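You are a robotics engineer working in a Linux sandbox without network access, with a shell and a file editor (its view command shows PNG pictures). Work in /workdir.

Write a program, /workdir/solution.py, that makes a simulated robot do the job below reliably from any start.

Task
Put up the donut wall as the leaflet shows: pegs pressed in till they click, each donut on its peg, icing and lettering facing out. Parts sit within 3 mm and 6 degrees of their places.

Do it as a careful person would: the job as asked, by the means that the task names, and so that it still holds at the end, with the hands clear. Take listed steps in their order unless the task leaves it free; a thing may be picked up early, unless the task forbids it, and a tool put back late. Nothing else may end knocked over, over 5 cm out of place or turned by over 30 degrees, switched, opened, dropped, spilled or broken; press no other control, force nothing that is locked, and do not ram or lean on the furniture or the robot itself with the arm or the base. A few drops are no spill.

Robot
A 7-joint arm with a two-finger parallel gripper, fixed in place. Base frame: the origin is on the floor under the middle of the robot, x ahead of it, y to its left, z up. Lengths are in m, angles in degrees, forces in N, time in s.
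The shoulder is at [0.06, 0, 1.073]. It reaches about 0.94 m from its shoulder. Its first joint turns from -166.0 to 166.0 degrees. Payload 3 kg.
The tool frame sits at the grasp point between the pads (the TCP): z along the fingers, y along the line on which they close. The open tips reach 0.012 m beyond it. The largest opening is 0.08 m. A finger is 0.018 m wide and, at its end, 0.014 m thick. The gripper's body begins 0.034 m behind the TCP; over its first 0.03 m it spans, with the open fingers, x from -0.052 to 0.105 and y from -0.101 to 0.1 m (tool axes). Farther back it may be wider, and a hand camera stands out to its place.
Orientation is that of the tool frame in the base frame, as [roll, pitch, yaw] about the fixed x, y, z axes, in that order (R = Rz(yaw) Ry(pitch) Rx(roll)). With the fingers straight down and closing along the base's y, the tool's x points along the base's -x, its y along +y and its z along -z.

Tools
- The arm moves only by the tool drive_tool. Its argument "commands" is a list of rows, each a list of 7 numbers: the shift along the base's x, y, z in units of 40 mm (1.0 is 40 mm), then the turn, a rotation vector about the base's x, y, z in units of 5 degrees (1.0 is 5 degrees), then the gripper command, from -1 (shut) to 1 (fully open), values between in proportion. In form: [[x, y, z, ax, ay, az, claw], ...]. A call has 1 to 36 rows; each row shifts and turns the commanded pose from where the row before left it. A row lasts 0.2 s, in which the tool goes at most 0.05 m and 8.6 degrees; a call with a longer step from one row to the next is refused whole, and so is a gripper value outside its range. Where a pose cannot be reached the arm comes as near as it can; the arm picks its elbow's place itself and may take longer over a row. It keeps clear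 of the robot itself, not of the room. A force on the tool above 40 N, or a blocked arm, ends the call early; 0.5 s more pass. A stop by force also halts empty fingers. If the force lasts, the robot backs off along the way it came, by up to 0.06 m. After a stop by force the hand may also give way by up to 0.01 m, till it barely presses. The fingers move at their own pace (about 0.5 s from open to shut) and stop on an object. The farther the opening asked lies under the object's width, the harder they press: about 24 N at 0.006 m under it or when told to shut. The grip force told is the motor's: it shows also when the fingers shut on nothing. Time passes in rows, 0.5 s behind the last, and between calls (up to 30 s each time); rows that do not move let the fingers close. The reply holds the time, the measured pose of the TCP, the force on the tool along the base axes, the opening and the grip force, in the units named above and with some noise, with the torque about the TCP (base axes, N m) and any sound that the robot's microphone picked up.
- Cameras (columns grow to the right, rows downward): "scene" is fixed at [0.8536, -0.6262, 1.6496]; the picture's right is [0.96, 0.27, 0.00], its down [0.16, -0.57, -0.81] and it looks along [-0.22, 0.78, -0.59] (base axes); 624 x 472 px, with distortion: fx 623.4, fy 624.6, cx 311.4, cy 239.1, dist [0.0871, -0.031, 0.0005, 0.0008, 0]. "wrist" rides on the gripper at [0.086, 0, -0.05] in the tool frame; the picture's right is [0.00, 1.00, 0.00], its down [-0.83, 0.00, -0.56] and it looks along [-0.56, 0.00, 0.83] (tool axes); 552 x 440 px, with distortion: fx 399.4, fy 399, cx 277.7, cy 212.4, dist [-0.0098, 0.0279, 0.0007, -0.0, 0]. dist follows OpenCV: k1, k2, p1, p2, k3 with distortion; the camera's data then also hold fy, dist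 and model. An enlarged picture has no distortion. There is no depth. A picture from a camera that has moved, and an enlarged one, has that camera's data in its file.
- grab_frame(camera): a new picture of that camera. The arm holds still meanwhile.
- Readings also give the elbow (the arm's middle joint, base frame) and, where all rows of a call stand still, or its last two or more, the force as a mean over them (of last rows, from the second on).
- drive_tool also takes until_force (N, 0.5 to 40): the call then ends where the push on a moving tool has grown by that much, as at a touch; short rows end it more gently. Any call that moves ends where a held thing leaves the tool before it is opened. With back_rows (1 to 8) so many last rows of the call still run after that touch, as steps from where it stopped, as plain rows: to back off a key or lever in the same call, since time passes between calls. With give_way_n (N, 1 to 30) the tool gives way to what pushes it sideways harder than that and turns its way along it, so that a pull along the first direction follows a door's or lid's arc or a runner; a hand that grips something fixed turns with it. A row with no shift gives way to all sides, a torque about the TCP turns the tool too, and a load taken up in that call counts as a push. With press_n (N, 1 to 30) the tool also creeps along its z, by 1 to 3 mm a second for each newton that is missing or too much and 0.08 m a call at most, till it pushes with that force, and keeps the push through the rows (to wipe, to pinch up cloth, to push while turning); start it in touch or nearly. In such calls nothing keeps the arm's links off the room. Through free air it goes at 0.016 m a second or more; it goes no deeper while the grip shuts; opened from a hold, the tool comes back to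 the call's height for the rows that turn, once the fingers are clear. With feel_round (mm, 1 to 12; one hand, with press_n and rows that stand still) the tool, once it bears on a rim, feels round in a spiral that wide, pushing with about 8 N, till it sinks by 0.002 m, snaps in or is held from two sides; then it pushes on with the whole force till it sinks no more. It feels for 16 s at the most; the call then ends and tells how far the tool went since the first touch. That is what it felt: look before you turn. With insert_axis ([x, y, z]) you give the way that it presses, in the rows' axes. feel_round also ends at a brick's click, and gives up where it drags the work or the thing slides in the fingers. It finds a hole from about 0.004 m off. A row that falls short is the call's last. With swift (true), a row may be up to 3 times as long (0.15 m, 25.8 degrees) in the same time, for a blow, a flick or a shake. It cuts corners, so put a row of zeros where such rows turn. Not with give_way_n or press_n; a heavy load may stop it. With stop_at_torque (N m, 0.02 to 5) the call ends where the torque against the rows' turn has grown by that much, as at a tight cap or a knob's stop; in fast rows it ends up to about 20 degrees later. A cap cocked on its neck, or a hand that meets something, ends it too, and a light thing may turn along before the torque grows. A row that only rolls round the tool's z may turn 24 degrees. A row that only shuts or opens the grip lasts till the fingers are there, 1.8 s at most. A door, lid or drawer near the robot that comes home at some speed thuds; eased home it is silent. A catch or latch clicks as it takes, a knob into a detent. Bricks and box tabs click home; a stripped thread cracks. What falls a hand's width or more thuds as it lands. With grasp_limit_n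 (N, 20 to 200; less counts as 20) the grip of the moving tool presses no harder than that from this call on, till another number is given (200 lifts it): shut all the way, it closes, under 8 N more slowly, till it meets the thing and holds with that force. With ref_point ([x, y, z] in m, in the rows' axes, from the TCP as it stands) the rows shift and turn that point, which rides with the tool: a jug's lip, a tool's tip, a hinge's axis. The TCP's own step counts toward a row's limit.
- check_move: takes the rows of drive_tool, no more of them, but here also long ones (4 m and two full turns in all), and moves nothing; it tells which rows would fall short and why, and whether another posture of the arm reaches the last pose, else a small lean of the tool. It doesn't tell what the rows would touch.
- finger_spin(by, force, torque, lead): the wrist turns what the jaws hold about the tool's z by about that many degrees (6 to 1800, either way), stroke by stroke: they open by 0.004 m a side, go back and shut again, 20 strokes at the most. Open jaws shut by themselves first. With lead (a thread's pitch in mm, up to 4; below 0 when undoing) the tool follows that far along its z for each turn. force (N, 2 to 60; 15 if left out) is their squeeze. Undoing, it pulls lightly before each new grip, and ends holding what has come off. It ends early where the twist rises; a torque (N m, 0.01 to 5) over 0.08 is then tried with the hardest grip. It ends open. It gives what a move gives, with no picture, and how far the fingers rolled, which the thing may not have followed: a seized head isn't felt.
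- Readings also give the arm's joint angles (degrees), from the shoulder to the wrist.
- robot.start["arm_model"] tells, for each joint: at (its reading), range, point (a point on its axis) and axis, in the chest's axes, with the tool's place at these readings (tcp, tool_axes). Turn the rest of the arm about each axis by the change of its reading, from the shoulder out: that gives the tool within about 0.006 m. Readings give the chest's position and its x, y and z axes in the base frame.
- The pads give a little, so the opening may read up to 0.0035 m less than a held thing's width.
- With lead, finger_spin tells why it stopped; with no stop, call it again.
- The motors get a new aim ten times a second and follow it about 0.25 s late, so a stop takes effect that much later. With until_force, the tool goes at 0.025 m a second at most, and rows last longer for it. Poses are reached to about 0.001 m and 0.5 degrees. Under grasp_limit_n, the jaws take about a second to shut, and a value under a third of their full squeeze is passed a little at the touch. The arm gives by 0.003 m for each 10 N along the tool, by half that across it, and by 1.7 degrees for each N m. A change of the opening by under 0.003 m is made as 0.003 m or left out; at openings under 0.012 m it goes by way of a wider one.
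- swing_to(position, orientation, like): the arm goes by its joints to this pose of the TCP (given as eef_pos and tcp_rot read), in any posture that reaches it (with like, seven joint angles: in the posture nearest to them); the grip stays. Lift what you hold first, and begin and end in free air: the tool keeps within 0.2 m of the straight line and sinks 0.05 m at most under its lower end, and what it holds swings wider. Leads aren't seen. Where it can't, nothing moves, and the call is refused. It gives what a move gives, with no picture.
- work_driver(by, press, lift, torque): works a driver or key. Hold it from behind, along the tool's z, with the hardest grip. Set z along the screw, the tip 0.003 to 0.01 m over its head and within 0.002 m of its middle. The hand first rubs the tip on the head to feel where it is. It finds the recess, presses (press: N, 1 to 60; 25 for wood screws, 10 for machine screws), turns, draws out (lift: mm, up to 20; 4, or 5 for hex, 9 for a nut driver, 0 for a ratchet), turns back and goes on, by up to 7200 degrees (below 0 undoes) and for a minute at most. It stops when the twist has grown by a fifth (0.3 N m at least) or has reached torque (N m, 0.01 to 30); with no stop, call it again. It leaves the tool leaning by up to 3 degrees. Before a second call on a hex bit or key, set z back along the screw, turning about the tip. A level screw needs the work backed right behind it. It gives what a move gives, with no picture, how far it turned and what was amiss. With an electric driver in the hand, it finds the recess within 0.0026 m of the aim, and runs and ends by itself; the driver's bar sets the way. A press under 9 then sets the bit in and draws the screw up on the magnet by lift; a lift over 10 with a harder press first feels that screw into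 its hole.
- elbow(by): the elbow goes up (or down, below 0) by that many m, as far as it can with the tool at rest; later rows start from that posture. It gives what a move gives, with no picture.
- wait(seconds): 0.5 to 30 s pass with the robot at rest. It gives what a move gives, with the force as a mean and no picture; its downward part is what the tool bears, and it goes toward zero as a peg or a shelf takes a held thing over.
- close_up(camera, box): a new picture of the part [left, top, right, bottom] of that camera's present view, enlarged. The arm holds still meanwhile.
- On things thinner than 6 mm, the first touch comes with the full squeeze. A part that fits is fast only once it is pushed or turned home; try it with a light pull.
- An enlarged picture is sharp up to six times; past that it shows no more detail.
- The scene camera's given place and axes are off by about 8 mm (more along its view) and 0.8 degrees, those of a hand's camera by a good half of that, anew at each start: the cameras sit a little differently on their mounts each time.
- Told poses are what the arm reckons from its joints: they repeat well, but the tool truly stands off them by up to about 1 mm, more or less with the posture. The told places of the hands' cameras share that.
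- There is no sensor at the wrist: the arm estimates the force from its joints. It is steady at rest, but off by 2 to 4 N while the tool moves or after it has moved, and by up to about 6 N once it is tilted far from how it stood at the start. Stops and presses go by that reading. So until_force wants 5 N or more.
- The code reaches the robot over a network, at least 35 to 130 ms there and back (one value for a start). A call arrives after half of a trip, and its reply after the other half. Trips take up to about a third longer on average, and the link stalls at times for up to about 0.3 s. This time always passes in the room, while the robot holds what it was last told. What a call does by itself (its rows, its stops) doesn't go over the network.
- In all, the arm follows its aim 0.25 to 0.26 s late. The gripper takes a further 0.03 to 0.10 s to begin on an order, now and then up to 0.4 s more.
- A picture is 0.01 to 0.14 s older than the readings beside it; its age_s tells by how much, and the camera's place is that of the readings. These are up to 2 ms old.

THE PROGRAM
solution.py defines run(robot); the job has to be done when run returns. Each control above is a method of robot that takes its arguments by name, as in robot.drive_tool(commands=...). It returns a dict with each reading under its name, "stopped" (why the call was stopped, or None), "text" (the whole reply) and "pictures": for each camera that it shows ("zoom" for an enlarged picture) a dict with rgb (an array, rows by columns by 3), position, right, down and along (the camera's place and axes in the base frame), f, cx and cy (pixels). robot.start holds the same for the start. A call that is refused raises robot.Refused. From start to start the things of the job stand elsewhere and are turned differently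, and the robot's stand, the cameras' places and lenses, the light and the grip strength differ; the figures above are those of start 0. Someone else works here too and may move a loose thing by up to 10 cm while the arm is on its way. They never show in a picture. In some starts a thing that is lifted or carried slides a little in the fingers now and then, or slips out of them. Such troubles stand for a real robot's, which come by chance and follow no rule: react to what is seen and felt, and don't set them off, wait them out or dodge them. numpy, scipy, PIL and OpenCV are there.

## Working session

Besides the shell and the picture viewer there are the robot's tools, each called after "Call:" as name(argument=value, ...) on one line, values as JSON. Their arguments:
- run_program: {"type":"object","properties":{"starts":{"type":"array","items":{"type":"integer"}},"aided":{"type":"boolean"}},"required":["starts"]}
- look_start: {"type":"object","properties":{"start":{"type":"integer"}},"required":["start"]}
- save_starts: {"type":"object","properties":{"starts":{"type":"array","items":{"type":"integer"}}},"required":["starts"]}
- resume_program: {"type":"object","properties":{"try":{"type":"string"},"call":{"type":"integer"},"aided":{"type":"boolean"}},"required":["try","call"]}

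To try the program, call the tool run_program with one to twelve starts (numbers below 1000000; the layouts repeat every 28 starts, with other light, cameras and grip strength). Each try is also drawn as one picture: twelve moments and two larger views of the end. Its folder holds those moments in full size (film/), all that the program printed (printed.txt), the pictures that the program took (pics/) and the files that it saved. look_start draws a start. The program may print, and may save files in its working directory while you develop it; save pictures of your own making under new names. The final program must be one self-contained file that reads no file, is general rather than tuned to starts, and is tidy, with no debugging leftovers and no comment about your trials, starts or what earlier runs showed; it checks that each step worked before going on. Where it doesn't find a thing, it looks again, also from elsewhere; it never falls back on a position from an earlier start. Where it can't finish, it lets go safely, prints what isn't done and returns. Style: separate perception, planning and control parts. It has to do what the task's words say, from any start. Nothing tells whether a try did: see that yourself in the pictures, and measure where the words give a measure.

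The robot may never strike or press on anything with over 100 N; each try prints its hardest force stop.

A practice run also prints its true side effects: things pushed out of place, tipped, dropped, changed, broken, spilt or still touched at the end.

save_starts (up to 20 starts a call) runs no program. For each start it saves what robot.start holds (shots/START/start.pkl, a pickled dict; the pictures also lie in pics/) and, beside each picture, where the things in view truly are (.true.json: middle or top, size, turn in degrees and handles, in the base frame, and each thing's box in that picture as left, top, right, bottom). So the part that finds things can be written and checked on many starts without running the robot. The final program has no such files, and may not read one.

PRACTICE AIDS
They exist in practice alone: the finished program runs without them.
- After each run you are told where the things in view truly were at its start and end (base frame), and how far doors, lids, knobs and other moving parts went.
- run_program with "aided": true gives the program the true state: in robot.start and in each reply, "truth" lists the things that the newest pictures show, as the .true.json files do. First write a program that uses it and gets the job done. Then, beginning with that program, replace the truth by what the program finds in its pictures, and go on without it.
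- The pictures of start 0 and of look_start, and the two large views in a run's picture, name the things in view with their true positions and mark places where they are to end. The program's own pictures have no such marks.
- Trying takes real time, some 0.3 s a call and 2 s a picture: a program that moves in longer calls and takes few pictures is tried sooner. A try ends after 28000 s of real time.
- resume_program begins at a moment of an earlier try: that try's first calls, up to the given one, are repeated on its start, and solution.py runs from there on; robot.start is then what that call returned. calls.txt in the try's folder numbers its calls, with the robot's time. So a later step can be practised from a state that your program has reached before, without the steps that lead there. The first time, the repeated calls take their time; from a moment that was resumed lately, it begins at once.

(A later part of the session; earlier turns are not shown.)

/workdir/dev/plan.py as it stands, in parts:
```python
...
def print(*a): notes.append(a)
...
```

```bash
cd /workdir && sed -n 2225,2366p dev/final_048.py
```

```text
            raise Trouble("the sign had to be set down anew first")
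        hold = self.take_sign(option, 0.05)
        option = self.begin(self.sign_way(hold))
        if not option:
            raise Trouble("the tab is out of reach")
        seated = option.tools[1]
        arm.arrive(shift(0, 0, TAB[2] + 0.005) @ seated)
        arm.toward(shift(0, 0, -0.004) @ seated, 0.02, until_force=7)
        for feel in (3, 6):
            if difference(seated, arm.tool)[0][2] > 0.006:
                arm.press(8, -Z, feel)
        if difference(seated, arm.tool)[0][2] > 0.008:
            arm.move(shift(0, 0, 0.03) @ arm.tool, speed=0.05)
            raise Trouble("the sign did not go onto the tab")
        self.sign_up = True
        self.note_sign(None)
        self.note_wall(self.board)
        self.let_go(0.05, 0.06)
        self.sign_error(self.wall_views([0]))

    # The pegs ------------------------------------------------------------------------------------
    def find_the_pegs(self):
        for holder in itertools.chain([self.peg_holder], map(find_peg_holder, self.survey(["left", "front"]))):
            if holder is None or not self.on_table(holder):
                continue
            for picture in itertools.islice(self.close_views(carry(holder, 0.03 * Z), 0.25), 2):
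                close = find_peg_holder(picture)
                if close is not None:
                    seats = [close @ shift(seat) for seat in PEG_SEATS]
                    self.peg_holder = close
                    self.note_pegs([seat for seat in seats if shows_peg(picture, seat) is not False])
                    self.room.expect_unseen(0.022)
                    return
        raise Missing("the pegs were not found")

    def note_pegs(self, pegs):
        self.standing_pegs = pegs
        self.room.things["pegs"] = [Box.on(self.peg_holder, PEG_HOLDER)] + [peg_box(peg) for peg in pegs]

    def peg_ways(self, hold):
        """The ways for a peg so held into a free hole, rolled as the hand needs; best with the camera on top."""
        options = []
        for rank, index in enumerate(index for index in PEG_ORDER if index not in self.pegs_in):
            for roll in range(0, 360, 15):
                rolled = turn(Z, roll) @ upright_hold(hold)
                tools = [on_wall(self.seat, index, out) @ rolled for out in (0.06, 0)]
                tools.append(tools[1] @ shift(0, 0, -0.06))
                gap = self.room.hand_gap(tools, 0.03).min()
                if gap > 0.003:
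                    options.append(Option(rank + 25 * (0.15 - place(rolled @ CAMERA)[0]) + 0.02 * min(roll, 360 - roll)
                                          + 200 * max(0.008 - gap, 0), tools, (index, rolled)))
        return options

    def grip_peg(self, peg, hold, width=0.03):
        """Takes and lifts the peg. Returns the hold."""
        arm = self.arm
        self.pinch(peg @ hold, width, between_fingers(PEG_SIZE, hold), [peg_box(peg)])
        hold = inverse(peg) @ arm.tool
        self.lift(0.075)
        return hold

    def take_standing_peg(self, pegs):
        """Returns the hold, and the pegs that are left. Till they are noted again, none counts as known."""
        options, everyone = [], self.standing_pegs
        holds = sum((holds for holds in PEG_HOLDS_BY_TILT if self.room.choose(self.peg_ways(holds[0][1]), None)), [])
        for peg in pegs:
            rank = 8 * carry(inverse(self.foot), place(peg))[1] + 3 * self.mishaps_at(peg)
            options += [option._replace(cost=option.cost + rank, hold=(peg, option.hold))
                        for option in grasps(self.room, peg, holds, 0.03, 0.055, 0.03)]
        option = self.begin(options)
        self.standing_pegs = []
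        if not option:
            self.mishaps += pegs
            raise Trouble("no peg is within reach")
        guess, hold = option.hold
        self.mishaps.append(guess)
        peg = fit_peg(self.look(), guess, 0.003, 0)
        if peg is None:
            raise Trouble("the peg is not where it was")
        hold, others = self.grip_peg(peg, hold), [other for other in everyone if other is not guess]
        self.note_pegs(others)
        self.standing_pegs = []
        return hold, others

    def fallen_peg_grasp(self, peg):
        """The grasp that takes a peg from this pose straight to a hole, or None."""
        room = self.room.supposing(fallen=[peg_box(peg)])
        return room.choose_first(grasps(room, peg, FALLEN_PEG_HOLDS, 0.03, 0.055, 0.03), self.arm.joints,
                                 lambda option: self.room.choose(self.peg_ways(option.hold), option.joints))[0]

    def take_fallen_peg(self, others):
        """Takes a peg that is none of these, and returns the hold. One that lies awkwardly is only moved."""
        self.note_pegs(others)
        self.standing_pegs = []
        known = self.room.boxes_of("hung pegs", "hung donuts", "donuts") + [peg_box(other) for other in others]
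        for peg, _ in self.find_fallen(peg_shape(), self.survey(["front", "left"]), known):
            peg = peg @ turn(Z, heading(-peg[2]))
            option, spot = self.fallen_peg_grasp(peg), None
            if not option:
                option, spot = self.plan_move(self.see_table(), grasps(self.room, peg, PEG_FETCHES, 0.066, 0.055, 0.03),
                                              on_its_side, lambda rest: [peg_box(rest)], self.fallen_peg_grasp)
            if option:
                self.arm.travel(option.joints)
                if not lies_there(self.look(), peg_shape(), peg):
                    raise Trouble("the peg is not where it was")
                hold = self.grip_peg(peg, option.hold, 0.066 if spot else 0.03)
                if not spot:
                    return hold
                self.put_down(spot)
                raise Trouble("the peg had to be set down anew first")
        self.pegs_lost = len(HOLES) - len(self.pegs_in) - len(others)
        raise Missing("no peg was found within reach")

    def push_home(self, hole, hold, feel):
        """Presses the held peg into the hole till it clicks. Returns whether it stays; if not, it is out again."""
        arm, axis = self.arm, -hole[:3, 2]
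        near, touching = (hole @ shift(0, 0, PEG_TENON + gap) @ hold for gap in (0.008, 0))
        arm.arrive(near, point=place(inverse(hold)))
        arm.clicked = False
        arm.toward(touching, 0.02, until_force=8)
        for newtons, spiral in ((8, feel), (10, None), (13, None), (13, 2), (16, None)):
            if not arm.clicked:
                arm.press(newtons, axis, spiral)
        if arm.clicked:
            return True
        arm.toward(shift(-0.005 * axis) @ arm.tool, 0.02)
        if arm.toward(near, 0.02, until_force=10):
            return False
        arm.press(13, axis)
        arm.press(18, axis, 2)
        return arm.clicked or carry(inverse(hole), place(arm.tool @ inverse(hold)))[2] < 0

    def take_peg(self):
        """Returns the hold, and the pegs left in the holder. A fallen peg comes first, since it may be in the way."""
        if not self.standing_pegs:
            self.find_the_pegs()
        pegs = [peg for peg in self.standing_pegs if self.mishaps_at(peg) < 3]
        if pegs and len(pegs) + len(self.pegs_in) + self.pegs_lost >= len(HOLES):
            return self.take_standing_peg(pegs)
        return self.take_fallen_peg(pegs), pegs

    def press_peg(self):
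```

Call:
resume_program(try="048_start227", call=156)

```text
start 227: the program ran to its end; ended at 242 s after 0 calls; force stops 1, the hardest at 73 N; side effects: dw peg2 is still touched; picture: runs/052_start227/film.png
truly, at the start (base frame, m): peg board middle [0.328, 0.576, 0.856], turned 25.0 degrees; donut sign middle [0.435, 0.193, 0.761], turned -48.0 degrees; pink ring donut middle [0.615, 0.026, 0.75], turned 102.0 degrees; brown ring donut middle [0.819, 0.127, 0.755], turned 104.0 degrees; white ring donut middle [0.905, -0.076, 0.75], turned 44.0 degrees; white ring donut middle [0.843, -0.025, 0.757], turned -132.0 degrees; pink ring donut middle [0.781, -0.177, 0.754], turned -65.0 degrees; brown ring donut middle [0.515, 0.104, 0.75], turned 172.0 degrees; donut peg middle [0.276, 0.347, 0.773], turned -48.0 degrees; donut peg middle [0.311, 0.379, 0.773], turned -48.0 degrees; donut peg middle [0.347, 0.412, 0.773], turned -48.0 degrees; donut peg middle [0.308, 0.311, 0.773], turned -48.0 degrees; donut peg middle [0.344, 0.344, 0.773], turned -48.0 degrees; donut peg middle [0.379, 0.376, 0.773], turned -48.0 degrees; slate platter middle [0.771, -0.028, 0.743], turned -45.0 degrees; marble foot middle [0.629, 0.255, 0.756], turned -45.0 degrees
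truly, at the end (base frame, m): peg board middle [0.629, 0.253, 0.856], turned -45.0 degrees; donut sign middle [0.631, 0.256, 0.969], turned -45.0 degrees; pink ring donut middle [0.781, -0.177, 0.754], turned -65.0 degrees; brown ring donut middle [0.515, 0.104, 0.75], turned 172.0 degrees; donut peg middle [0.277, 0.346, 0.773], turned -47.0 degrees; donut peg middle [0.552, 0.297, 0.832], turned 135.0 degrees; donut peg middle [0.614, 0.238, 0.906], turned 76.0 degrees; donut peg middle [0.612, 0.237, 0.831], turned 24.0 degrees; donut peg middle [0.673, 0.176, 0.832], turned 136.0 degrees; donut peg middle [0.381, 0.376, 0.773], turned -82.0 degrees; marble foot middle [0.629, 0.255, 0.756], turned -45.0 degrees; peg holder middle [0.329, 0.361, 0.748], turned -47.0 degrees; slate platter middle [0.771, -0.028, 0.743], turned -45.0 degrees; donut wall leaflet middle [0.954, 0.211, 0.873], turned -45.0 degrees
time: 242.0
eef_pos: [0.6016, 0.2257, 0.9081]
tcp_rot: [178.9, -89.0, 46.4]
force: [0.2, -3.7, 4.0]
mean force: [-3.27, -6.27, 5.81]
torque: [-0.34, 0.02, 0.57]
opening: 0.0114
grip_force: 26.1
joint angles: [2.6, 22.4, 10.2, 138.9, 144.8, 71.0, 7.6]
elbow: [0.2551, 0.0238, 1.334]
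joints allow a turn about the tool's z of: [190.0, -220.0]
the tool went since the first touch: [0.0057, 0.0059, 0.001]
chest position: [-0.0001, -0.0001, 1.0729]
chest axes: [[1.0, 0.0, 0.0001], [0.0, 1.0, 0.0], [-0.0001, 0.0, 1.0]]
heard: snap
stops so far: 1, the hardest at 73 N
stopped in row 10: it sank and bears again, or is held from two sides; the commanded pose is now the measured one
```

```bash
cd /workdir && cat > solution.py <<'EOF'
def run(robot):
    print("|".join(l for l in robot.start["text"].splitlines() if not l.startswith(("chest","joints allow","elbow"))))
EOF
```

```text
(no output)
```

Call:
resume_program(try="048_start227", call=77)

```text
start 227: the program ran to its end; ended at 115 s after 0 calls; force stops 0; side effects: none; picture: runs/053_start227/film.png
truly, at the start (base frame, m): peg board middle [0.328, 0.576, 0.856], turned 25.0 degrees; donut sign middle [0.435, 0.193, 0.761], turned -48.0 degrees; pink ring donut middle [0.615, 0.026, 0.75], turned 102.0 degrees; brown ring donut middle [0.819, 0.127, 0.755], turned 104.0 degrees; white ring donut middle [0.905, -0.076, 0.75], turned 44.0 degrees; white ring donut middle [0.843, -0.025, 0.757], turned -132.0 degrees; pink ring donut middle [0.781, -0.177, 0.754], turned -65.0 degrees; brown ring donut middle [0.515, 0.104, 0.75], turned 172.0 degrees; donut peg middle [0.276, 0.347, 0.773], turned -48.0 degrees; donut peg middle [0.311, 0.379, 0.773], turned -48.0 degrees; donut peg middle [0.347, 0.412, 0.773], turned -48.0 degrees; donut peg middle [0.308, 0.311, 0.773], turned -48.0 degrees; donut peg middle [0.344, 0.344, 0.773], turned -48.0 degrees; donut peg middle [0.379, 0.376, 0.773], turned -48.0 degrees; slate platter middle [0.771, -0.028,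 0.743], turned -45.0 degrees; marble foot middle [0.629, 0.255, 0.756], turned -45.0 degrees
truly, at the end (base frame, m): peg board middle [0.627, 0.251, 0.856], turned -45.0 degrees; donut sign middle [0.627, 0.252, 0.969], turned -45.0 degrees; pink ring donut middle [0.615, 0.026, 0.75], turned 102.0 degrees; brown ring donut middle [0.819, 0.127, 0.755], turned 104.0 degrees; white ring donut middle [0.905, -0.076, 0.75], turned 44.0 degrees; white ring donut middle [0.843, -0.025, 0.757], turned -132.0 degrees; pink ring donut middle [0.781, -0.177, 0.754], turned -65.0 degrees; brown ring donut middle [0.515, 0.104, 0.75], turned 172.0 degrees; donut peg middle [0.276, 0.347, 0.773], turned -48.0 degrees; donut peg middle [0.311, 0.379, 0.773], turned -48.0 degrees; donut peg middle [0.347, 0.411, 0.773], turned -48.0 degrees; donut peg middle [0.308, 0.311, 0.773], turned -48.0 degrees; donut peg middle [0.344, 0.344, 0.773], turned -48.0 degrees; donut peg middle [0.379, 0.376, 0.773], turned -83.0 degrees; peg holder middle [0.328, 0.361, 0.748], turned -48.0 degrees; board holder middle [0.328, 0.576, 0.757], turned -64.0 degrees
time: 114.9|eef_pos: [0.3792, 0.3753, 0.8648]|tcp_rot: [179.9, -0.1, -167.0]|force: [0.3, 2.4, 0.7]|torque: [-0.14, 0.0, 0.04]|opening: 0.0|grip_force: 20.2|joint angles: [27.3, 12.5, 21.3, 138.9, -8.8, 29.8, 42.9]|stopped in row 2: the held thing left the tool; the commanded pose is now the measured one
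```

Call:
resume_program(try="048_start227", call=122)

```text
start 227: the program ran to its end; ended at 195 s after 0 calls; force stops 1, the hardest at 40 N; side effects: none; picture: runs/054_start227/film.png
truly, at the start (base frame, m): peg board middle [0.328, 0.576, 0.856], turned 25.0 degrees; donut sign middle [0.435, 0.193, 0.761], turned -48.0 degrees; pink ring donut middle [0.615, 0.026, 0.75], turned 102.0 degrees; brown ring donut middle [0.819, 0.127, 0.755], turned 104.0 degrees; white ring donut middle [0.905, -0.076, 0.75], turned 44.0 degrees; white ring donut middle [0.843, -0.025, 0.757], turned -132.0 degrees; pink ring donut middle [0.781, -0.177, 0.754], turned -65.0 degrees; brown ring donut middle [0.515, 0.104, 0.75], turned 172.0 degrees; donut peg middle [0.276, 0.347, 0.773], turned -48.0 degrees; donut peg middle [0.311, 0.379, 0.773], turned -48.0 degrees; donut peg middle [0.347, 0.412, 0.773], turned -48.0 degrees; donut peg middle [0.308, 0.311, 0.773], turned -48.0 degrees; donut peg middle [0.344, 0.344, 0.773], turned -48.0 degrees; donut peg middle [0.379, 0.376, 0.773], turned -48.0 degrees; slate platter middle [0.771, -0.028, 0.743], turned -45.0 degrees; marble foot middle [0.629, 0.255, 0.756], turned -45.0 degrees
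truly, at the end (base frame, m): peg board middle [0.627, 0.251, 0.856], turned -45.0 degrees; donut sign middle [0.627, 0.251, 0.969], turned -45.0 degrees; pink ring donut middle [0.615, 0.026, 0.75], turned 102.0 degrees; white ring donut middle [0.905, -0.076, 0.75], turned 44.0 degrees; white ring donut middle [0.843, -0.025, 0.757], turned -132.0 degrees; pink ring donut middle [0.781, -0.177, 0.754], turned -65.0 degrees; brown ring donut middle [0.515, 0.104, 0.75], turned 172.0 degrees; donut peg middle [0.276, 0.347, 0.773], turned -47.0 degrees; donut peg middle [0.312, 0.379, 0.773], turned -47.0 degrees; donut peg middle [0.347, 0.412, 0.773], turned -47.0 degrees; donut peg middle [0.344, 0.344, 0.773], turned -47.0 degrees; peg holder middle [0.328, 0.362, 0.748], turned -47.0 degrees; board holder middle [0.328, 0.576, 0.757], turned -64.0 degrees; marble foot middle [0.629, 0.255, 0.756], turned -45.0 degrees; barrel plug middle [0.092, 0.645, 0.746], turned -45.0 degrees; link lead middle [0.016, 0.604, 0.743]
time: 195.2|eef_pos: [0.3126, 0.3792, 0.845]|tcp_rot: [180.0, -0.2, -137.1]|force: [1.6, -0.4, -1.8]|torque: [0.07, 0.07, 0.14]|opening: 0.0304|grip_force: 0.1|joint angles: [52.1, 10.1, 4.0, 145.9, -1.7, 24.2, 14.7]|stops so far: 1, the hardest at 40 N
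```

Call:
resume_program(try="048_start227", call=155)

```text
start 227: the program ran to its end; ended at 245 s after 0 calls; force stops 0; side effects: dw peg2 is still touched; picture: runs/055_start227/film.png
truly, at the start (base frame, m): peg board middle [0.328, 0.576, 0.856], turned 25.0 degrees; donut sign middle [0.435, 0.193, 0.761], turned -48.0 degrees; pink ring donut middle [0.615, 0.026, 0.75], turned 102.0 degrees; brown ring donut middle [0.819, 0.127, 0.755], turned 104.0 degrees; white ring donut middle [0.905, -0.076, 0.75], turned 44.0 degrees; white ring donut middle [0.843, -0.025, 0.757], turned -132.0 degrees; pink ring donut middle [0.781, -0.177, 0.754], turned -65.0 degrees; brown ring donut middle [0.515, 0.104, 0.75], turned 172.0 degrees; donut peg middle [0.276, 0.347, 0.773], turned -48.0 degrees; donut peg middle [0.311, 0.379, 0.773], turned -48.0 degrees; donut peg middle [0.347, 0.412, 0.773], turned -48.0 degrees; donut peg middle [0.308, 0.311, 0.773], turned -48.0 degrees; donut peg middle [0.344, 0.344, 0.773], turned -48.0 degrees; donut peg middle [0.379, 0.376, 0.773], turned -48.0 degrees; slate platter middle [0.771, -0.028, 0.743], turned -45.0 degrees; marble foot middle [0.629, 0.255, 0.756], turned -45.0 degrees
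truly, at the end (base frame, m): peg board middle [0.627, 0.251, 0.856], turned -45.0 degrees; donut sign middle [0.627, 0.252, 0.969], turned -45.0 degrees; brown ring donut middle [0.819, 0.127, 0.755], turned 104.0 degrees; pink ring donut middle [0.781, -0.177, 0.754], turned -65.0 degrees; brown ring donut middle [0.515, 0.104, 0.75], turned 172.0 degrees; donut peg middle [0.277, 0.346, 0.773], turned -47.0 degrees; donut peg middle [0.551, 0.295, 0.831], turned 136.0 degrees; donut peg middle [0.605, 0.229, 0.904], turned 85.0 degrees; donut peg middle [0.611, 0.235, 0.831], turned -154.0 degrees; donut peg middle [0.345, 0.343, 0.773], turned -47.0 degrees; donut peg middle [0.668, 0.172, 0.831], turned 135.0 degrees; marble foot middle [0.629, 0.255, 0.756], turned -45.0 degrees; peg holder middle [0.328, 0.361, 0.748], turned -47.0 degrees; slate platter middle [0.771, -0.028, 0.743], turned -45.0 degrees; donut wall leaflet middle [0.954, 0.211, 0.873], turned -45.0 degrees
time: 244.5|eef_pos: [0.5927, 0.2166, 0.9067]|tcp_rot: [174.3, -88.8, 50.9]|force: [2.8, -1.7, 3.3]|torque: [-0.24, -0.05, 0.65]|opening: 0.0114|grip_force: 25.8|joint angles: [2.3, 21.4, 9.5, 140.8, 144.1, 72.0, 7.5]|stops so far: 1, the hardest at 40 N
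```

Call:
resume_program(try="048_start227", call=163)

```text
start 227: the program ran to its end; ended at 252 s after 0 calls; force stops 0; side effects: none; picture: runs/056_start227/film.png
truly, at the start (base frame, m): peg board middle [0.328, 0.576, 0.856], turned 25.0 degrees; donut sign middle [0.435, 0.193, 0.761], turned -48.0 degrees; pink ring donut middle [0.615, 0.026, 0.75], turned 102.0 degrees; brown ring donut middle [0.819, 0.127, 0.755], turned 104.0 degrees; white ring donut middle [0.905, -0.076, 0.75], turned 44.0 degrees; white ring donut middle [0.843, -0.025, 0.757], turned -132.0 degrees; pink ring donut middle [0.781, -0.177, 0.754], turned -65.0 degrees; brown ring donut middle [0.515, 0.104, 0.75], turned 172.0 degrees; donut peg middle [0.276, 0.347, 0.773], turned -48.0 degrees; donut peg middle [0.311, 0.379, 0.773], turned -48.0 degrees; donut peg middle [0.347, 0.412, 0.773], turned -48.0 degrees; donut peg middle [0.308, 0.311, 0.773], turned -48.0 degrees; donut peg middle [0.344, 0.344, 0.773], turned -48.0 degrees; donut peg middle [0.379, 0.376, 0.773], turned -48.0 degrees; slate platter middle [0.771, -0.028, 0.743], turned -45.0 degrees; marble foot middle [0.629, 0.255, 0.756], turned -45.0 degrees
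truly, at the end (base frame, m): peg board middle [0.627, 0.251, 0.856], turned -45.0 degrees; donut sign middle [0.627, 0.251, 0.969], turned -45.0 degrees; pink ring donut middle [0.615, 0.026, 0.75], turned 102.0 degrees; white ring donut middle [0.905, -0.076, 0.75], turned 44.0 degrees; white ring donut middle [0.843, -0.025, 0.757], turned -132.0 degrees; pink ring donut middle [0.781, -0.177, 0.754], turned -65.0 degrees; brown ring donut middle [0.515, 0.104, 0.75], turned 172.0 degrees; donut peg middle [0.277, 0.346, 0.773], turned -47.0 degrees; donut peg middle [0.611, 0.235, 0.906], turned -157.0 degrees; peg holder middle [0.329, 0.361, 0.748], turned -47.0 degrees; board holder middle [0.328, 0.576, 0.757], turned -64.0 degrees; barrel plug middle [0.092, 0.645, 0.746], turned -45.0 degrees; marble foot middle [0.629, 0.255, 0.756], turned -45.0 degrees; link lead middle [0.016, 0.604, 0.743]; barrel plug middle [0.058, 0.679, 0.746], turned -45.0 degrees
time: 252.4|eef_pos: [0.2768, 0.3464, 0.8454]|tcp_rot: [-179.9, -0.1, -137.3]|force: [0.2, -0.5, -0.6]|torque: [0.15, -0.24, 0.15]|opening: 0.0304|grip_force: 0.1|joint angles: [44.5, 4.6, 12.9, 154.6, -2.9, 21.1, 17.4]|stops so far: 1, the hardest at 73 N
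```

Call:
resume_program(try="048_start227", call=183)

```text
start 227: the program ran to its end; ended at 285 s after 0 calls; force stops 1, the hardest at 40 N; side effects: none; picture: runs/057_start227/film.png
truly, at the start (base frame, m): peg board middle [0.328, 0.576, 0.856], turned 25.0 degrees; donut sign middle [0.435, 0.193, 0.761], turned -48.0 degrees; pink ring donut middle [0.615, 0.026, 0.75], turned 102.0 degrees; brown ring donut middle [0.819, 0.127, 0.755], turned 104.0 degrees; white ring donut middle [0.905, -0.076, 0.75], turned 44.0 degrees; white ring donut middle [0.843, -0.025, 0.757], turned -132.0 degrees; pink ring donut middle [0.781, -0.177, 0.754], turned -65.0 degrees; brown ring donut middle [0.515, 0.104, 0.75], turned 172.0 degrees; donut peg middle [0.276, 0.347, 0.773], turned -48.0 degrees; donut peg middle [0.311, 0.379, 0.773], turned -48.0 degrees; donut peg middle [0.347, 0.412, 0.773], turned -48.0 degrees; donut peg middle [0.308, 0.311, 0.773], turned -48.0 degrees; donut peg middle [0.344, 0.344, 0.773], turned -48.0 degrees; donut peg middle [0.379, 0.376, 0.773], turned -48.0 degrees; slate platter middle [0.771, -0.028, 0.743], turned -45.0 degrees; marble foot middle [0.629, 0.255, 0.756], turned -45.0 degrees
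truly, at the end (base frame, m): peg board middle [0.627, 0.251, 0.856], turned -45.0 degrees; donut sign middle [0.627, 0.251, 0.969], turned -45.0 degrees; pink ring donut middle [0.615, 0.026, 0.75], turned 102.0 degrees; brown ring donut middle [0.819, 0.127, 0.755], turned 104.0 degrees; white ring donut middle [0.905, -0.076, 0.75], turned 44.0 degrees; white ring donut middle [0.843, -0.025, 0.757], turned -132.0 degrees; pink ring donut middle [0.781, -0.177, 0.754], turned -65.0 degrees; brown ring donut middle [0.515, 0.104, 0.75], turned 172.0 degrees; donut peg middle [0.671, 0.175, 0.831], turned 135.0 degrees; donut peg middle [0.38, 0.376, 0.773], turned -82.0 degrees; peg holder middle [0.329, 0.361, 0.748], turned -47.0 degrees; board holder middle [0.328, 0.576, 0.757], turned -64.0 degrees; marble foot middle [0.629, 0.255, 0.756], turned -45.0 degrees; barrel plug middle [0.092, 0.645, 0.746], turned -45.0 degrees; link lead middle [0.016, 0.604, 0.743]
time: 285.2|eef_pos: [0.3805, 0.3772, 0.8451]|tcp_rot: [-179.9, 0.0, -137.0]|force: [0.8, -2.0, 1.0]|torque: [0.37, -0.01, 0.08]|opening: 0.03|grip_force: 0.1|joint angles: [49.2, 14.7, 0.4, 138.5, -0.5, 26.8, 7.1]|stops so far: 2, the hardest at 73 N
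```

Call:
resume_program(try="048_start227", call=177)

```text
start 227: the program ran to its end; ended at 275 s after 0 calls; force stops 1, the hardest at 40 N; side effects: dw peg0 is still touched; picture: runs/058_start227/film.png
truly, at the start (base frame, m): peg board middle [0.328, 0.576, 0.856], turned 25.0 degrees; donut sign middle [0.435, 0.193, 0.761], turned -48.0 degrees; pink ring donut middle [0.615, 0.026, 0.75], turned 102.0 degrees; brown ring donut middle [0.819, 0.127, 0.755], turned 104.0 degrees; white ring donut middle [0.905, -0.076, 0.75], turned 44.0 degrees; white ring donut middle [0.843, -0.025, 0.757], turned -132.0 degrees; pink ring donut middle [0.781, -0.177, 0.754], turned -65.0 degrees; brown ring donut middle [0.515, 0.104, 0.75], turned 172.0 degrees; donut peg middle [0.276, 0.347, 0.773], turned -48.0 degrees; donut peg middle [0.311, 0.379, 0.773], turned -48.0 degrees; donut peg middle [0.347, 0.412, 0.773], turned -48.0 degrees; donut peg middle [0.308, 0.311, 0.773], turned -48.0 degrees; donut peg middle [0.344, 0.344, 0.773], turned -48.0 degrees; donut peg middle [0.379, 0.376, 0.773], turned -48.0 degrees; slate platter middle [0.771, -0.028, 0.743], turned -45.0 degrees; marble foot middle [0.629, 0.255, 0.756], turned -45.0 degrees
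truly, at the end (base frame, m): peg board middle [0.629, 0.253, 0.856], turned -45.0 degrees; donut sign middle [0.631, 0.256, 0.969], turned -45.0 degrees; pink ring donut middle [0.615, 0.026, 0.75], turned 102.0 degrees; brown ring donut middle [0.819, 0.127, 0.755], turned 104.0 degrees; pink ring donut middle [0.781, -0.177, 0.754], turned -65.0 degrees; brown ring donut middle [0.515, 0.104, 0.75], turned 172.0 degrees; donut peg middle [0.674, 0.178, 0.906], turned 136.0 degrees; donut peg middle [0.552, 0.297, 0.832], turned 135.0 degrees; donut peg middle [0.614, 0.238, 0.906], turned 70.0 degrees; donut peg middle [0.612, 0.237, 0.831], turned 23.0 degrees; donut peg middle [0.673, 0.176, 0.832], turned 136.0 degrees; donut peg middle [0.38, 0.376, 0.773], turned -82.0 degrees; marble foot middle [0.629, 0.255, 0.756], turned -45.0 degrees; slate platter middle [0.771, -0.028, 0.743], turned -45.0 degrees; donut wall leaflet middle [0.954, 0.211, 0.873], turned -45.0 degrees; peg holder middle [0.329, 0.361, 0.748], turned -47.0 degrees
time: 274.6|eef_pos: [0.6626, 0.1657, 0.9057]|tcp_rot: [176.9, -89.1, 48.8]|force: [-0.6, -3.9, 2.6]|mean force: [-3.62, -5.97, 4.02]|torque: [-0.17, -0.15, 0.44]|opening: 0.012|grip_force: 26.1|joint angles: [17.9, 28.0, -13.2, 130.4, 139.1, 75.9, 19.1]|the tool went since the first touch: [0.0061, 0.0052, -0.0018]|heard: snap|stops so far: 2, the hardest at 73 N|stopped in row 10: it sank and bears again, or is held from two sides; the commanded pose is now the measured one
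```

Call:
resume_program(try="048_start227", call=176)

```text
start 227: the program ran to its end; ended at 270 s after 0 calls; force stops 1, the hardest at 40 N; side effects: dw peg0 is still touched; picture: runs/059_start227/film.png
truly, at the start (base frame, m): peg board middle [0.328, 0.576, 0.856], turned 25.0 degrees; donut sign middle [0.435, 0.193, 0.761], turned -48.0 degrees; pink ring donut middle [0.615, 0.026, 0.75], turned 102.0 degrees; brown ring donut middle [0.819, 0.127, 0.755], turned 104.0 degrees; white ring donut middle [0.905, -0.076, 0.75], turned 44.0 degrees; white ring donut middle [0.843, -0.025, 0.757], turned -132.0 degrees; pink ring donut middle [0.781, -0.177, 0.754], turned -65.0 degrees; brown ring donut middle [0.515, 0.104, 0.75], turned 172.0 degrees; donut peg middle [0.276, 0.347, 0.773], turned -48.0 degrees; donut peg middle [0.311, 0.379, 0.773], turned -48.0 degrees; donut peg middle [0.347, 0.412, 0.773], turned -48.0 degrees; donut peg middle [0.308, 0.311, 0.773], turned -48.0 degrees; donut peg middle [0.344, 0.344, 0.773], turned -48.0 degrees; donut peg middle [0.379, 0.376, 0.773], turned -48.0 degrees; slate platter middle [0.771, -0.028, 0.743], turned -45.0 degrees; marble foot middle [0.629, 0.255, 0.756], turned -45.0 degrees
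truly, at the end (base frame, m): peg board middle [0.627, 0.251, 0.856], turned -45.0 degrees; donut sign middle [0.627, 0.251, 0.969], turned -45.0 degrees; pink ring donut middle [0.615, 0.026, 0.75], turned 102.0 degrees; brown ring donut middle [0.819, 0.127, 0.755], turned 104.0 degrees; pink ring donut middle [0.781, -0.177, 0.754], turned -65.0 degrees; brown ring donut middle [0.515, 0.104, 0.75], turned 172.0 degrees; donut peg middle [0.664, 0.169, 0.908], turned 135.0 degrees; donut peg middle [0.551, 0.295, 0.831], turned 135.0 degrees; donut peg middle [0.611, 0.235, 0.906], turned -157.0 degrees; donut peg middle [0.611, 0.235, 0.831], turned -112.0 degrees; donut peg middle [0.671, 0.175, 0.831], turned 135.0 degrees; donut peg middle [0.38, 0.376, 0.773], turned -82.0 degrees; marble foot middle [0.629, 0.255, 0.756], turned -45.0 degrees; slate platter middle [0.771, -0.028, 0.743], turned -45.0 degrees; donut wall leaflet middle [0.954, 0.211, 0.873], turned -45.0 degrees; peg holder middle [0.329, 0.361, 0.748], turned -47.0 degrees
time: 269.5|eef_pos: [0.6524, 0.1571, 0.9074]|tcp_rot: [-164.4, -89.1, 29.7]|force: [0.9, -1.5, 3.5]|torque: [-0.18, -0.03, 0.39]|opening: 0.012|grip_force: 25.8|joint angles: [17.8, 26.6, -14.0, 132.8, 138.8, 76.9, 18.9]|stops so far: 2, the hardest at 73 N
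```

Call:
resume_program(try="048_start227", call=170)

```text
start 227: the program ran to its end; ended at 260 s after 0 calls; force stops 1, the hardest at 40 N; side effects: dw peg0 is still touched; picture: runs/060_start227/film.png
truly, at the start (base frame, m): peg board middle [0.328, 0.576, 0.856], turned 25.0 degrees; donut sign middle [0.435, 0.193, 0.761], turned -48.0 degrees; pink ring donut middle [0.615, 0.026, 0.75], turned 102.0 degrees; brown ring donut middle [0.819, 0.127, 0.755], turned 104.0 degrees; white ring donut middle [0.905, -0.076, 0.75], turned 44.0 degrees; white ring donut middle [0.843, -0.025, 0.757], turned -132.0 degrees; pink ring donut middle [0.781, -0.177, 0.754], turned -65.0 degrees; brown ring donut middle [0.515, 0.104, 0.75], turned 172.0 degrees; donut peg middle [0.276, 0.347, 0.773], turned -48.0 degrees; donut peg middle [0.311, 0.379, 0.773], turned -48.0 degrees; donut peg middle [0.347, 0.412, 0.773], turned -48.0 degrees; donut peg middle [0.308, 0.311, 0.773], turned -48.0 degrees; donut peg middle [0.344, 0.344, 0.773], turned -48.0 degrees; donut peg middle [0.379, 0.376, 0.773], turned -48.0 degrees; slate platter middle [0.771, -0.028, 0.743], turned -45.0 degrees; marble foot middle [0.629, 0.255, 0.756], turned -45.0 degrees
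truly, at the end (base frame, m): peg board middle [0.627, 0.251, 0.856], turned -45.0 degrees; donut sign middle [0.627, 0.251, 0.969], turned -45.0 degrees; pink ring donut middle [0.615, 0.026, 0.75], turned 102.0 degrees; white ring donut middle [0.905, -0.076, 0.75], turned 44.0 degrees; white ring donut middle [0.843, -0.025, 0.757], turned -132.0 degrees; pink ring donut middle [0.781, -0.177, 0.754], turned -65.0 degrees; brown ring donut middle [0.515, 0.104, 0.75], turned 172.0 degrees; donut peg middle [0.278, 0.346, 0.848], turned -47.0 degrees; donut peg middle [0.611, 0.235, 0.906], turned -157.0 degrees; donut peg middle [0.38, 0.376, 0.773], turned -82.0 degrees; peg holder middle [0.329, 0.361, 0.748], turned -47.0 degrees; board holder middle [0.328, 0.576, 0.757], turned -64.0 degrees; barrel plug middle [0.092, 0.645, 0.746], turned -45.0 degrees; marble foot middle [0.629, 0.255, 0.756], turned -45.0 degrees; link lead middle [0.016, 0.604, 0.743]; barrel plug middle [0.058, 0.679, 0.746], turned -45.0 degrees
time: 260.0|eef_pos: [0.2779, 0.3459, 0.865]|tcp_rot: [-179.9, -0.1, -137.2]|force: [-0.1, 0.0, -1.6]|torque: [0.09, -0.09, -0.14]|opening: 0.012|grip_force: 25.8|joint angles: [43.2, 0.9, 14.5, 154.7, -0.7, 24.6, 15.6]|stops so far: 2, the hardest at 73 N
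```

Call:
resume_program(try="048_start227", call=168)

```text
start 227: the program ran to its end; ended at 257 s after 0 calls; force stops 1, the hardest at 40 N; side effects: dw peg0 is still touched; picture: runs/061_start227/film.png
truly, at the start (base frame, m): peg board middle [0.328, 0.576, 0.856], turned 25.0 degrees; donut sign middle [0.435, 0.193, 0.761], turned -48.0 degrees; pink ring donut middle [0.615, 0.026, 0.75], turned 102.0 degrees; brown ring donut middle [0.819, 0.127, 0.755], turned 104.0 degrees; white ring donut middle [0.905, -0.076, 0.75], turned 44.0 degrees; white ring donut middle [0.843, -0.025, 0.757], turned -132.0 degrees; pink ring donut middle [0.781, -0.177, 0.754], turned -65.0 degrees; brown ring donut middle [0.515, 0.104, 0.75], turned 172.0 degrees; donut peg middle [0.276, 0.347, 0.773], turned -48.0 degrees; donut peg middle [0.311, 0.379, 0.773], turned -48.0 degrees; donut peg middle [0.347, 0.412, 0.773], turned -48.0 degrees; donut peg middle [0.308, 0.311, 0.773], turned -48.0 degrees; donut peg middle [0.344, 0.344, 0.773], turned -48.0 degrees; donut peg middle [0.379, 0.376, 0.773], turned -48.0 degrees; slate platter middle [0.771, -0.028, 0.743], turned -45.0 degrees; marble foot middle [0.629, 0.255, 0.756], turned -45.0 degrees
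truly, at the end (base frame, m): peg board middle [0.627, 0.251, 0.856], turned -45.0 degrees; donut sign middle [0.627, 0.251, 0.969], turned -45.0 degrees; pink ring donut middle [0.615, 0.026, 0.75], turned 102.0 degrees; white ring donut middle [0.905, -0.076, 0.75], turned 44.0 degrees; white ring donut middle [0.843, -0.025, 0.757], turned -132.0 degrees; pink ring donut middle [0.781, -0.177, 0.754], turned -65.0 degrees; brown ring donut middle [0.515, 0.104, 0.75], turned 172.0 degrees; donut peg middle [0.277, 0.345, 0.773], turned -47.0 degrees; donut peg middle [0.611, 0.235, 0.906], turned -157.0 degrees; donut peg middle [0.611, 0.235, 0.831], turned -112.0 degrees; peg holder middle [0.329, 0.361, 0.748], turned -47.0 degrees; board holder middle [0.328, 0.576, 0.757], turned -64.0 degrees; barrel plug middle [0.092, 0.645, 0.746], turned -45.0 degrees; marble foot middle [0.629, 0.255, 0.756], turned -45.0 degrees; link lead middle [0.016, 0.604, 0.743]; barrel plug middle [0.058, 0.679, 0.746], turned -45.0 degrees
time: 257.2|eef_pos: [0.2777, 0.3457, 0.7895]|tcp_rot: [-179.9, -0.1, -137.2]|force: [-1.1, -1.0, 0.3]|mean force: [-0.83, -1.52, 2.96]|torque: [0.27, -0.21, 0.18]|opening: 0.012|grip_force: 26.1|joint angles: [47.0, 15.5, 8.4, 152.9, -11.2, 12.0, 23.3]|stops so far: 2, the hardest at 73 N|stopped in row 1: the force on the tool passed its limit at 40 N (the readings are from after the stop); the commanded pose is now the measured one
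```

```bash
cd /workdir && grep -n "\.grip(" dev/final_048.py; cat > solution.py <<'EOF'
import numpy as np
from scipy.spatial.transform import Rotation
def run(robot):
    r=robot.start
    R=Rotation.from_euler("xyz",r["tcp_rot"],degrees=True).as_matrix()
    def go(d,w,**o):
        return robot.drive_tool(commands=[[*map(float,np.array(d)/0.04),0,0,0,w/0.04-1]],**o)
    def show(tag,r):
        s=[l for l in r["text"].splitlines() if "stops so far" in l]
        print(tag,r["time"],r["opening"],r["grip_force"],r["force"],(r["stopped"] or "")[:60],s)
    show("start",r)
    for name in ("plain","limit30","limit20","two"):
        for off in (0.001,-0.001,0.002,-0.002,0.003,-0.003):
            go(off*R[:,1],0.03,grasp_limit_n=200)
            if name=="plain": r=go([0,0,0],0,grasp_limit_n=200)
            if name=="limit30": r=go([0,0,0],0,grasp_limit_n=30)
            if name=="limit20": r=go([0,0,0],0,grasp_limit_n=20)
            if name=="two":
                r=go([0,0,0],0.016,grasp_limit_n=200); show("   pre",r); r=go([0,0,0],0,grasp_limit_n=200)
            show(f"{name} {off}",r)
            go([0,0,0],0.03,grasp_limit_n=200)
EOF
```

```text
1856:        arm.grip(0)
1872:        self.arm.grip(width)
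2469:            arm.grip(0.058, 20)
2470:            arm.grip(opening, 20)
2609:        arm.grip(0)
2614:        arm.grip(0.05)
```

Call:
resume_program(try="048_start227", call=167)

```text
start 227: the program ran to its end; ended at 332 s after 78 calls; force stops 0; side effects: none; picture: runs/062_start227/film.png
truly, at the start (base frame, m): peg board middle [0.328, 0.576, 0.856], turned 25.0 degrees; donut sign middle [0.435, 0.193, 0.761], turned -48.0 degrees; pink ring donut middle [0.615, 0.026, 0.75], turned 102.0 degrees; brown ring donut middle [0.819, 0.127, 0.755], turned 104.0 degrees; white ring donut middle [0.905, -0.076, 0.75], turned 44.0 degrees; white ring donut middle [0.843, -0.025, 0.757], turned -132.0 degrees; pink ring donut middle [0.781, -0.177, 0.754], turned -65.0 degrees; brown ring donut middle [0.515, 0.104, 0.75], turned 172.0 degrees; donut peg middle [0.276, 0.347, 0.773], turned -48.0 degrees; donut peg middle [0.311, 0.379, 0.773], turned -48.0 degrees; donut peg middle [0.347, 0.412, 0.773], turned -48.0 degrees; donut peg middle [0.308, 0.311, 0.773], turned -48.0 degrees; donut peg middle [0.344, 0.344, 0.773], turned -48.0 degrees; donut peg middle [0.379, 0.376, 0.773], turned -48.0 degrees; slate platter middle [0.771, -0.028, 0.743], turned -45.0 degrees; marble foot middle [0.629, 0.255, 0.756], turned -45.0 degrees
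truly, at the end (base frame, m): peg board middle [0.627, 0.251, 0.856], turned -45.0 degrees; donut sign middle [0.627, 0.251, 0.969], turned -45.0 degrees; pink ring donut middle [0.615, 0.026, 0.75], turned 102.0 degrees; white ring donut middle [0.905, -0.076, 0.75], turned 44.0 degrees; white ring donut middle [0.843, -0.025, 0.757], turned -132.0 degrees; pink ring donut middle [0.781, -0.177, 0.754], turned -65.0 degrees; brown ring donut middle [0.515, 0.104, 0.75], turned 172.0 degrees; donut peg middle [0.277, 0.344, 0.773], turned -62.0 degrees; donut peg middle [0.611, 0.235, 0.906], turned -157.0 degrees; donut peg middle [0.611, 0.235, 0.831], turned -112.0 degrees; donut peg middle [0.379, 0.375, 0.773], turned -86.0 degrees; peg holder middle [0.328, 0.36, 0.748], turned -47.0 degrees; board holder middle [0.328, 0.576, 0.757], turned -64.0 degrees; barrel plug middle [0.092, 0.645, 0.746], turned -45.0 degrees; marble foot middle [0.629, 0.255, 0.756], turned -45.0 degrees; link lead middle [0.016, 0.604, 0.743]
ardest at 73 N']
plain 0.002 263.6 0.0114 25.7 [-0.1, -1.8, 3.3]  ['stops so far: 1, the hardest at 73 N']
plain -0.002 266.4 0.0112 25.9 [-1.4, -1.2, 1.1]  ['stops so far: 1, the hardest at 73 N']
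plain 0.003 269.2 0.012 26.1 [0.2, -2.7, -0.3]  ['stops so far: 1, the hardest at 73 N']
plain -0.003 272.0 0.0118 26.1 [0.9, -0.3, -0.3]  ['stops so far: 1, the hardest at 73 N']
limit30 0.001 274.8 0.0114 26.1 [0.8, -1.2, 0.5]  ['stops so far: 1, the hardest at 73 N']
limit30 -0.001 277.7 0.0112 26.0 [0.9, -1.4, -0.8]  ['stops so far: 1, the hardest at 73 N']
limit30 0.002 280.5 0.012 26.0 [0.5, -0.6, -1.1]  ['stops so far: 1, the hardest at 73 N']
limit30 -0.002 283.3 0.012 26.1 [-0.1, -0.5, -0.9]  ['stops so far: 1, the hardest at 73 N']
limit30 0.003 286.5 0.0112 25.8 [0.7, -1.0, 0.6]  ['stops so far: 1, the hardest at 73 N']
limit30 -0.003 289.2 0.012 26.0 [0.6, -0.6, -0.8]  ['stops so far: 1, the hardest at 73 N']
limit20 0.001 292.7 0.012 20.5 [0.9, -0.8, -1.0]  ['stops so far: 1, the hardest at 73 N']
limit20 -0.001 295.9 0.012 20.4 [0.9, -0.7, -1.1]  ['stops so far: 1, the hardest at 73 N']
limit20 0.002 299.1 0.012 19.6 [1.4, -0.6, -1.1]  ['stops so far: 1, the hardest at 73 N']
limit20 -0.002 302.2 0.012 21.2 [1.3, 0.1, -0.9]  ['stops so far: 1, the hardest at 73 N']
limit20 0.003 305.6 0.0118 16.0 [1.3, -1.4, 0.7]  ['stops so far: 1, the hardest at 73 N']
limit20 -0.003 308.8 0.0112 16.8 [0.9, -0.8, 0.4]  ['stops so far: 1, the hardest at 73 N']
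   pre 311.4 0.0161 0.2 [0.8, -1.6, 0.0]  ['stops so far: 1, the hardest at 73 N']
two 0.001 312.4 0.011 26.3 [0.6, -2.1, 0.7]  ['stops so far: 1, the hardest at 73 N']
   pre 315.2 0.016 0.1 [-0.4, -2.3, 1.2]  ['stops so far: 1, the hardest at 73 N']
two -0.001 316.2 0.0116 26.6 [-0.4, -2.2, 1.2]  ['stops so far: 1, the hardest at 73 N']
   pre 319.0 0.0156 0.0 [0.4, -2.7, 0.9]  ['stops so far: 1, the hardest at 73 N']
two 0.002 320.0 0.0116 25.6 [0.6, -2.6, 1.1]  ['stops so far: 1, the hardest at 73 N']
   pre 322.8 0.0156 0.0 [0.3, -1.7, 0.2]  ['stops so far: 1, the hardest at 73 N']
two -0.002 323.8 0.0116 25.8 [0.2, -1.5, 0.2]  ['stops so far: 1, the hardest at 73 N']
   pre 326.5 0.0156 0.1 [0.4, -1.6, 0.6]  ['stops so far: 1, the hardest at 73 N']
two 0.003 327.5 0.0116 25.9 [0.5, -1.7, 0.7]  ['stops so far: 1, the hardest at 73 N']
   pre 330.1 0.0156 0.0 [0.3, 0.2, -0.7]  ['stops so far: 1, the hardest at 73 N']
two -0.003 331.1 0.0116 25.7 [0.3, 0.1, -0.8]  ['stops so far: 1, the hardest at 73 N']
```

```bash
cd /workdir && cat > solution.py <<'EOF'
import numpy as np
from scipy.spatial.transform import Rotation
def run(robot):
    r=robot.start
    R=Rotation.from_euler("xyz",r["tcp_rot"],degrees=True).as_matrix()
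    rng=np.random.default_rng(1)
    def go(d,w,**o):
        return robot.drive_tool(commands=[[*map(float,np.array(d)/0.04),0,0,0,w/0.04-1]],**o)
    at=0; n={"plain":[], "limit20":[]}
    for i in range(200):
        name=("plain","limit20")[i%2]
        off=rng.uniform(-0.0015,0.0015)
        go((off-at)*R[:,1],0.03,grasp_limit_n=200); at=off
        if name=="plain": r=go([0,0,0],0,grasp_limit_n=200)
        else:
            r=go([0,0,0],0,grasp_limit_n=20)
            if r["stopped"]: n[name].append(("first",r["stopped"][:55]))
            g=r["grip_force"]
            r=go([0,0,0],0,grasp_limit_n=200)
            if i<8: print(g,r["grip_force"],r["opening"],r["time"])
        if r["stopped"]: n[name].append((i,r["stopped"][:55]))
        go([0,0,0],0.03,grasp_limit_n=200)
    print(n)
EOF
```

```text
(no output)
```

Call:
resume_program(try="048_start227", call=167)

```text
start 227: the program ran to its end; ended at 945 s after 700 calls; force stops 1, the hardest at 40 N; side effects: none; picture: runs/063_start227/film.png
truly, at the start (base frame, m): peg board middle [0.328, 0.576, 0.856], turned 25.0 degrees; donut sign middle [0.435, 0.193, 0.761], turned -48.0 degrees; pink ring donut middle [0.615, 0.026, 0.75], turned 102.0 degrees; brown ring donut middle [0.819, 0.127, 0.755], turned 104.0 degrees; white ring donut middle [0.905, -0.076, 0.75], turned 44.0 degrees; white ring donut middle [0.843, -0.025, 0.757], turned -132.0 degrees; pink ring donut middle [0.781, -0.177, 0.754], turned -65.0 degrees; brown ring donut middle [0.515, 0.104, 0.75], turned 172.0 degrees; donut peg middle [0.276, 0.347, 0.773], turned -48.0 degrees; donut peg middle [0.311, 0.379, 0.773], turned -48.0 degrees; donut peg middle [0.347, 0.412, 0.773], turned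 -48.0 degrees; donut peg middle [0.308, 0.311, 0.773], turned -48.0 degrees; donut peg middle [0.344, 0.344, 0.773], turned -48.0 degrees; donut peg middle [0.379, 0.376, 0.773], turned -48.0 degrees; slate platter middle [0.771, -0.028, 0.743], turned -45.0 degrees; marble foot middle [0.629, 0.255, 0.756], turned -45.0 degrees
truly, at the end (base frame, m): peg board middle [0.627, 0.251, 0.856], turned -45.0 degrees; donut sign middle [0.627, 0.251, 0.969], turned -45.0 degrees; pink ring donut middle [0.615, 0.026, 0.75], turned 102.0 degrees; white ring donut middle [0.905, -0.076, 0.75], turned 44.0 degrees; white ring donut middle [0.843, -0.025, 0.757], turned -132.0 degrees; pink ring donut middle [0.781, -0.177, 0.754], turned -65.0 degrees; brown ring donut middle [0.515, 0.104, 0.75], turned 172.0 degrees; donut peg middle [0.275, 0.341, 0.773], turned -63.0 degrees; donut peg middle [0.611, 0.235, 0.906], turned -157.0 degrees; donut peg middle [0.611, 0.235, 0.831], turned -112.0 degrees; peg holder middle [0.327, 0.356, 0.748], turned -48.0 degrees; board holder middle [0.328, 0.576, 0.757], turned -64.0 degrees; barrel plug middle [0.092, 0.645, 0.746], turned -45.0 degrees; marble foot middle [0.629, 0.255, 0.756], turned -45.0 degrees; link lead middle [0.016, 0.604, 0.743]; barrel plug middle [0.058, 0.679, 0.746], turned -45.0 degrees
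16.4 16.9 0.0112 262.0
21.0 20.6 0.012 268.8
20.6 20.2 0.012 275.4
21.2 20.9 0.012 282.3
{'plain': [], 'limit20': [('first', 'stopped in row 1: the force on the tool passed its limi')]}
```

```bash
cd /workdir && cat > solution.py <<'EOF'
import numpy as np
from scipy.spatial.transform import Rotation
def run(robot):
    r=robot.start
    R=Rotation.from_euler("xyz",r["tcp_rot"],degrees=True).as_matrix()
    rng=np.random.default_rng(2)
    def go(d,w,yaw=0,n=1,**o):
        return robot.drive_tool(commands=[[*map(float,np.array(d)/0.04/n),0,0,float(yaw/5/n),w/0.04-1]]*n,**o)
    home=np.array(r["eef_pos"]); yaw0=r["tcp_rot"][2]; n={"plain":[], "pre":[]}
    for i in range(240):
        name=("plain","pre")[i%2]
        off=np.array([rng.uniform(-0.0012,0.0012),rng.uniform(-0.0012,0.0012),rng.uniform(-0.001,0.001)]); yaw=rng.uniform(-12,12)
        r=go(home+off-np.array(r["eef_pos"]),0.03,yaw0+yaw-r["tcp_rot"][2],4,grasp_limit_n=200)
        if name=="pre":
            r=go([0,0,0],0.013)
            if r["stopped"]: n[name].append(("first",r["stopped"][50:62]))
        r=go([0,0,0],0)
        if r["stopped"]: n[name].append((i,r["stopped"][50:62],r["opening"],r["mean force"] if "mean force" in r else 0))
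        if r["opening"]<0.008: print("lost",i); break
        r=go([*(home-np.array(r["eef_pos"]))[:2],0.003],0)
        r=go([0,0,0],0.03)
    print(i,n)
EOF
```

```text
(no output)
```

Call:
resume_program(try="048_start227", call=167)

```text
start 227: the program ran to its end; ended at 584 s after 313 calls; force stops 0; side effects: dw peg0 is still touched; picture: runs/064_start227/film.png
truly, at the start (base frame, m): peg board middle [0.328, 0.576, 0.856], turned 25.0 degrees; donut sign middle [0.435, 0.193, 0.761], turned -48.0 degrees; pink ring donut middle [0.615, 0.026, 0.75], turned 102.0 degrees; brown ring donut middle [0.819, 0.127, 0.755], turned 104.0 degrees; white ring donut middle [0.905, -0.076, 0.75], turned 44.0 degrees; white ring donut middle [0.843, -0.025, 0.757], turned -132.0 degrees; pink ring donut middle [0.781, -0.177, 0.754], turned -65.0 degrees; brown ring donut middle [0.515, 0.104, 0.75], turned 172.0 degrees; donut peg middle [0.276, 0.347, 0.773], turned -48.0 degrees; donut peg middle [0.311, 0.379, 0.773], turned -48.0 degrees; donut peg middle [0.347, 0.412, 0.773], turned -48.0 degrees; donut peg middle [0.308, 0.311, 0.773], turned -48.0 degrees; donut peg middle [0.344, 0.344, 0.773], turned -48.0 degrees; donut peg middle [0.379, 0.376, 0.773], turned -48.0 degrees; slate platter middle [0.771, -0.028, 0.743], turned -45.0 degrees; marble foot middle [0.629, 0.255, 0.756], turned -45.0 degrees
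truly, at the end (base frame, m): peg board middle [0.627, 0.251, 0.856], turned -45.0 degrees; donut sign middle [0.627, 0.251, 0.969], turned -45.0 degrees; pink ring donut middle [0.615, 0.026, 0.75], turned 102.0 degrees; white ring donut middle [0.905, -0.076, 0.75], turned 44.0 degrees; white ring donut middle [0.843, -0.025, 0.757], turned -132.0 degrees; pink ring donut middle [0.781, -0.177, 0.754], turned -65.0 degrees; brown ring donut middle [0.515, 0.104, 0.75], turned 172.0 degrees; donut peg middle [0.287, 0.356, 0.773], turned -32.0 degrees; donut peg middle [0.611, 0.235, 0.906], turned -157.0 degrees; donut peg middle [0.611, 0.235, 0.831], turned -112.0 degrees; peg holder middle [0.337, 0.366, 0.748], turned -51.0 degrees; board holder middle [0.328, 0.576, 0.757], turned -64.0 degrees; barrel plug middle [0.092, 0.645, 0.746], turned -45.0 degrees; marble foot middle [0.629, 0.255, 0.756], turned -45.0 degrees; link lead middle [0.016, 0.604, 0.743]; barrel plug middle [0.058, 0.679, 0.746], turned -45.0 degrees
lost 69
69 {'plain': [], 'pre': []}
```

```bash
cd /workdir && cat > solution.py <<'EOF'
import numpy as np
def run(robot):
    def go(w,**o):
        r=robot.drive_tool(commands=[[0,0,0,0,0,0,w/0.04-1]],**o)
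        print(w,r["time"],r["opening"],r["grip_force"],r["force"],(r["stopped"] or "")[:70])
    for i in range(6):
        go(0,grasp_limit_n=200); go(0.03)
EOF
```

```text
(no output)
```

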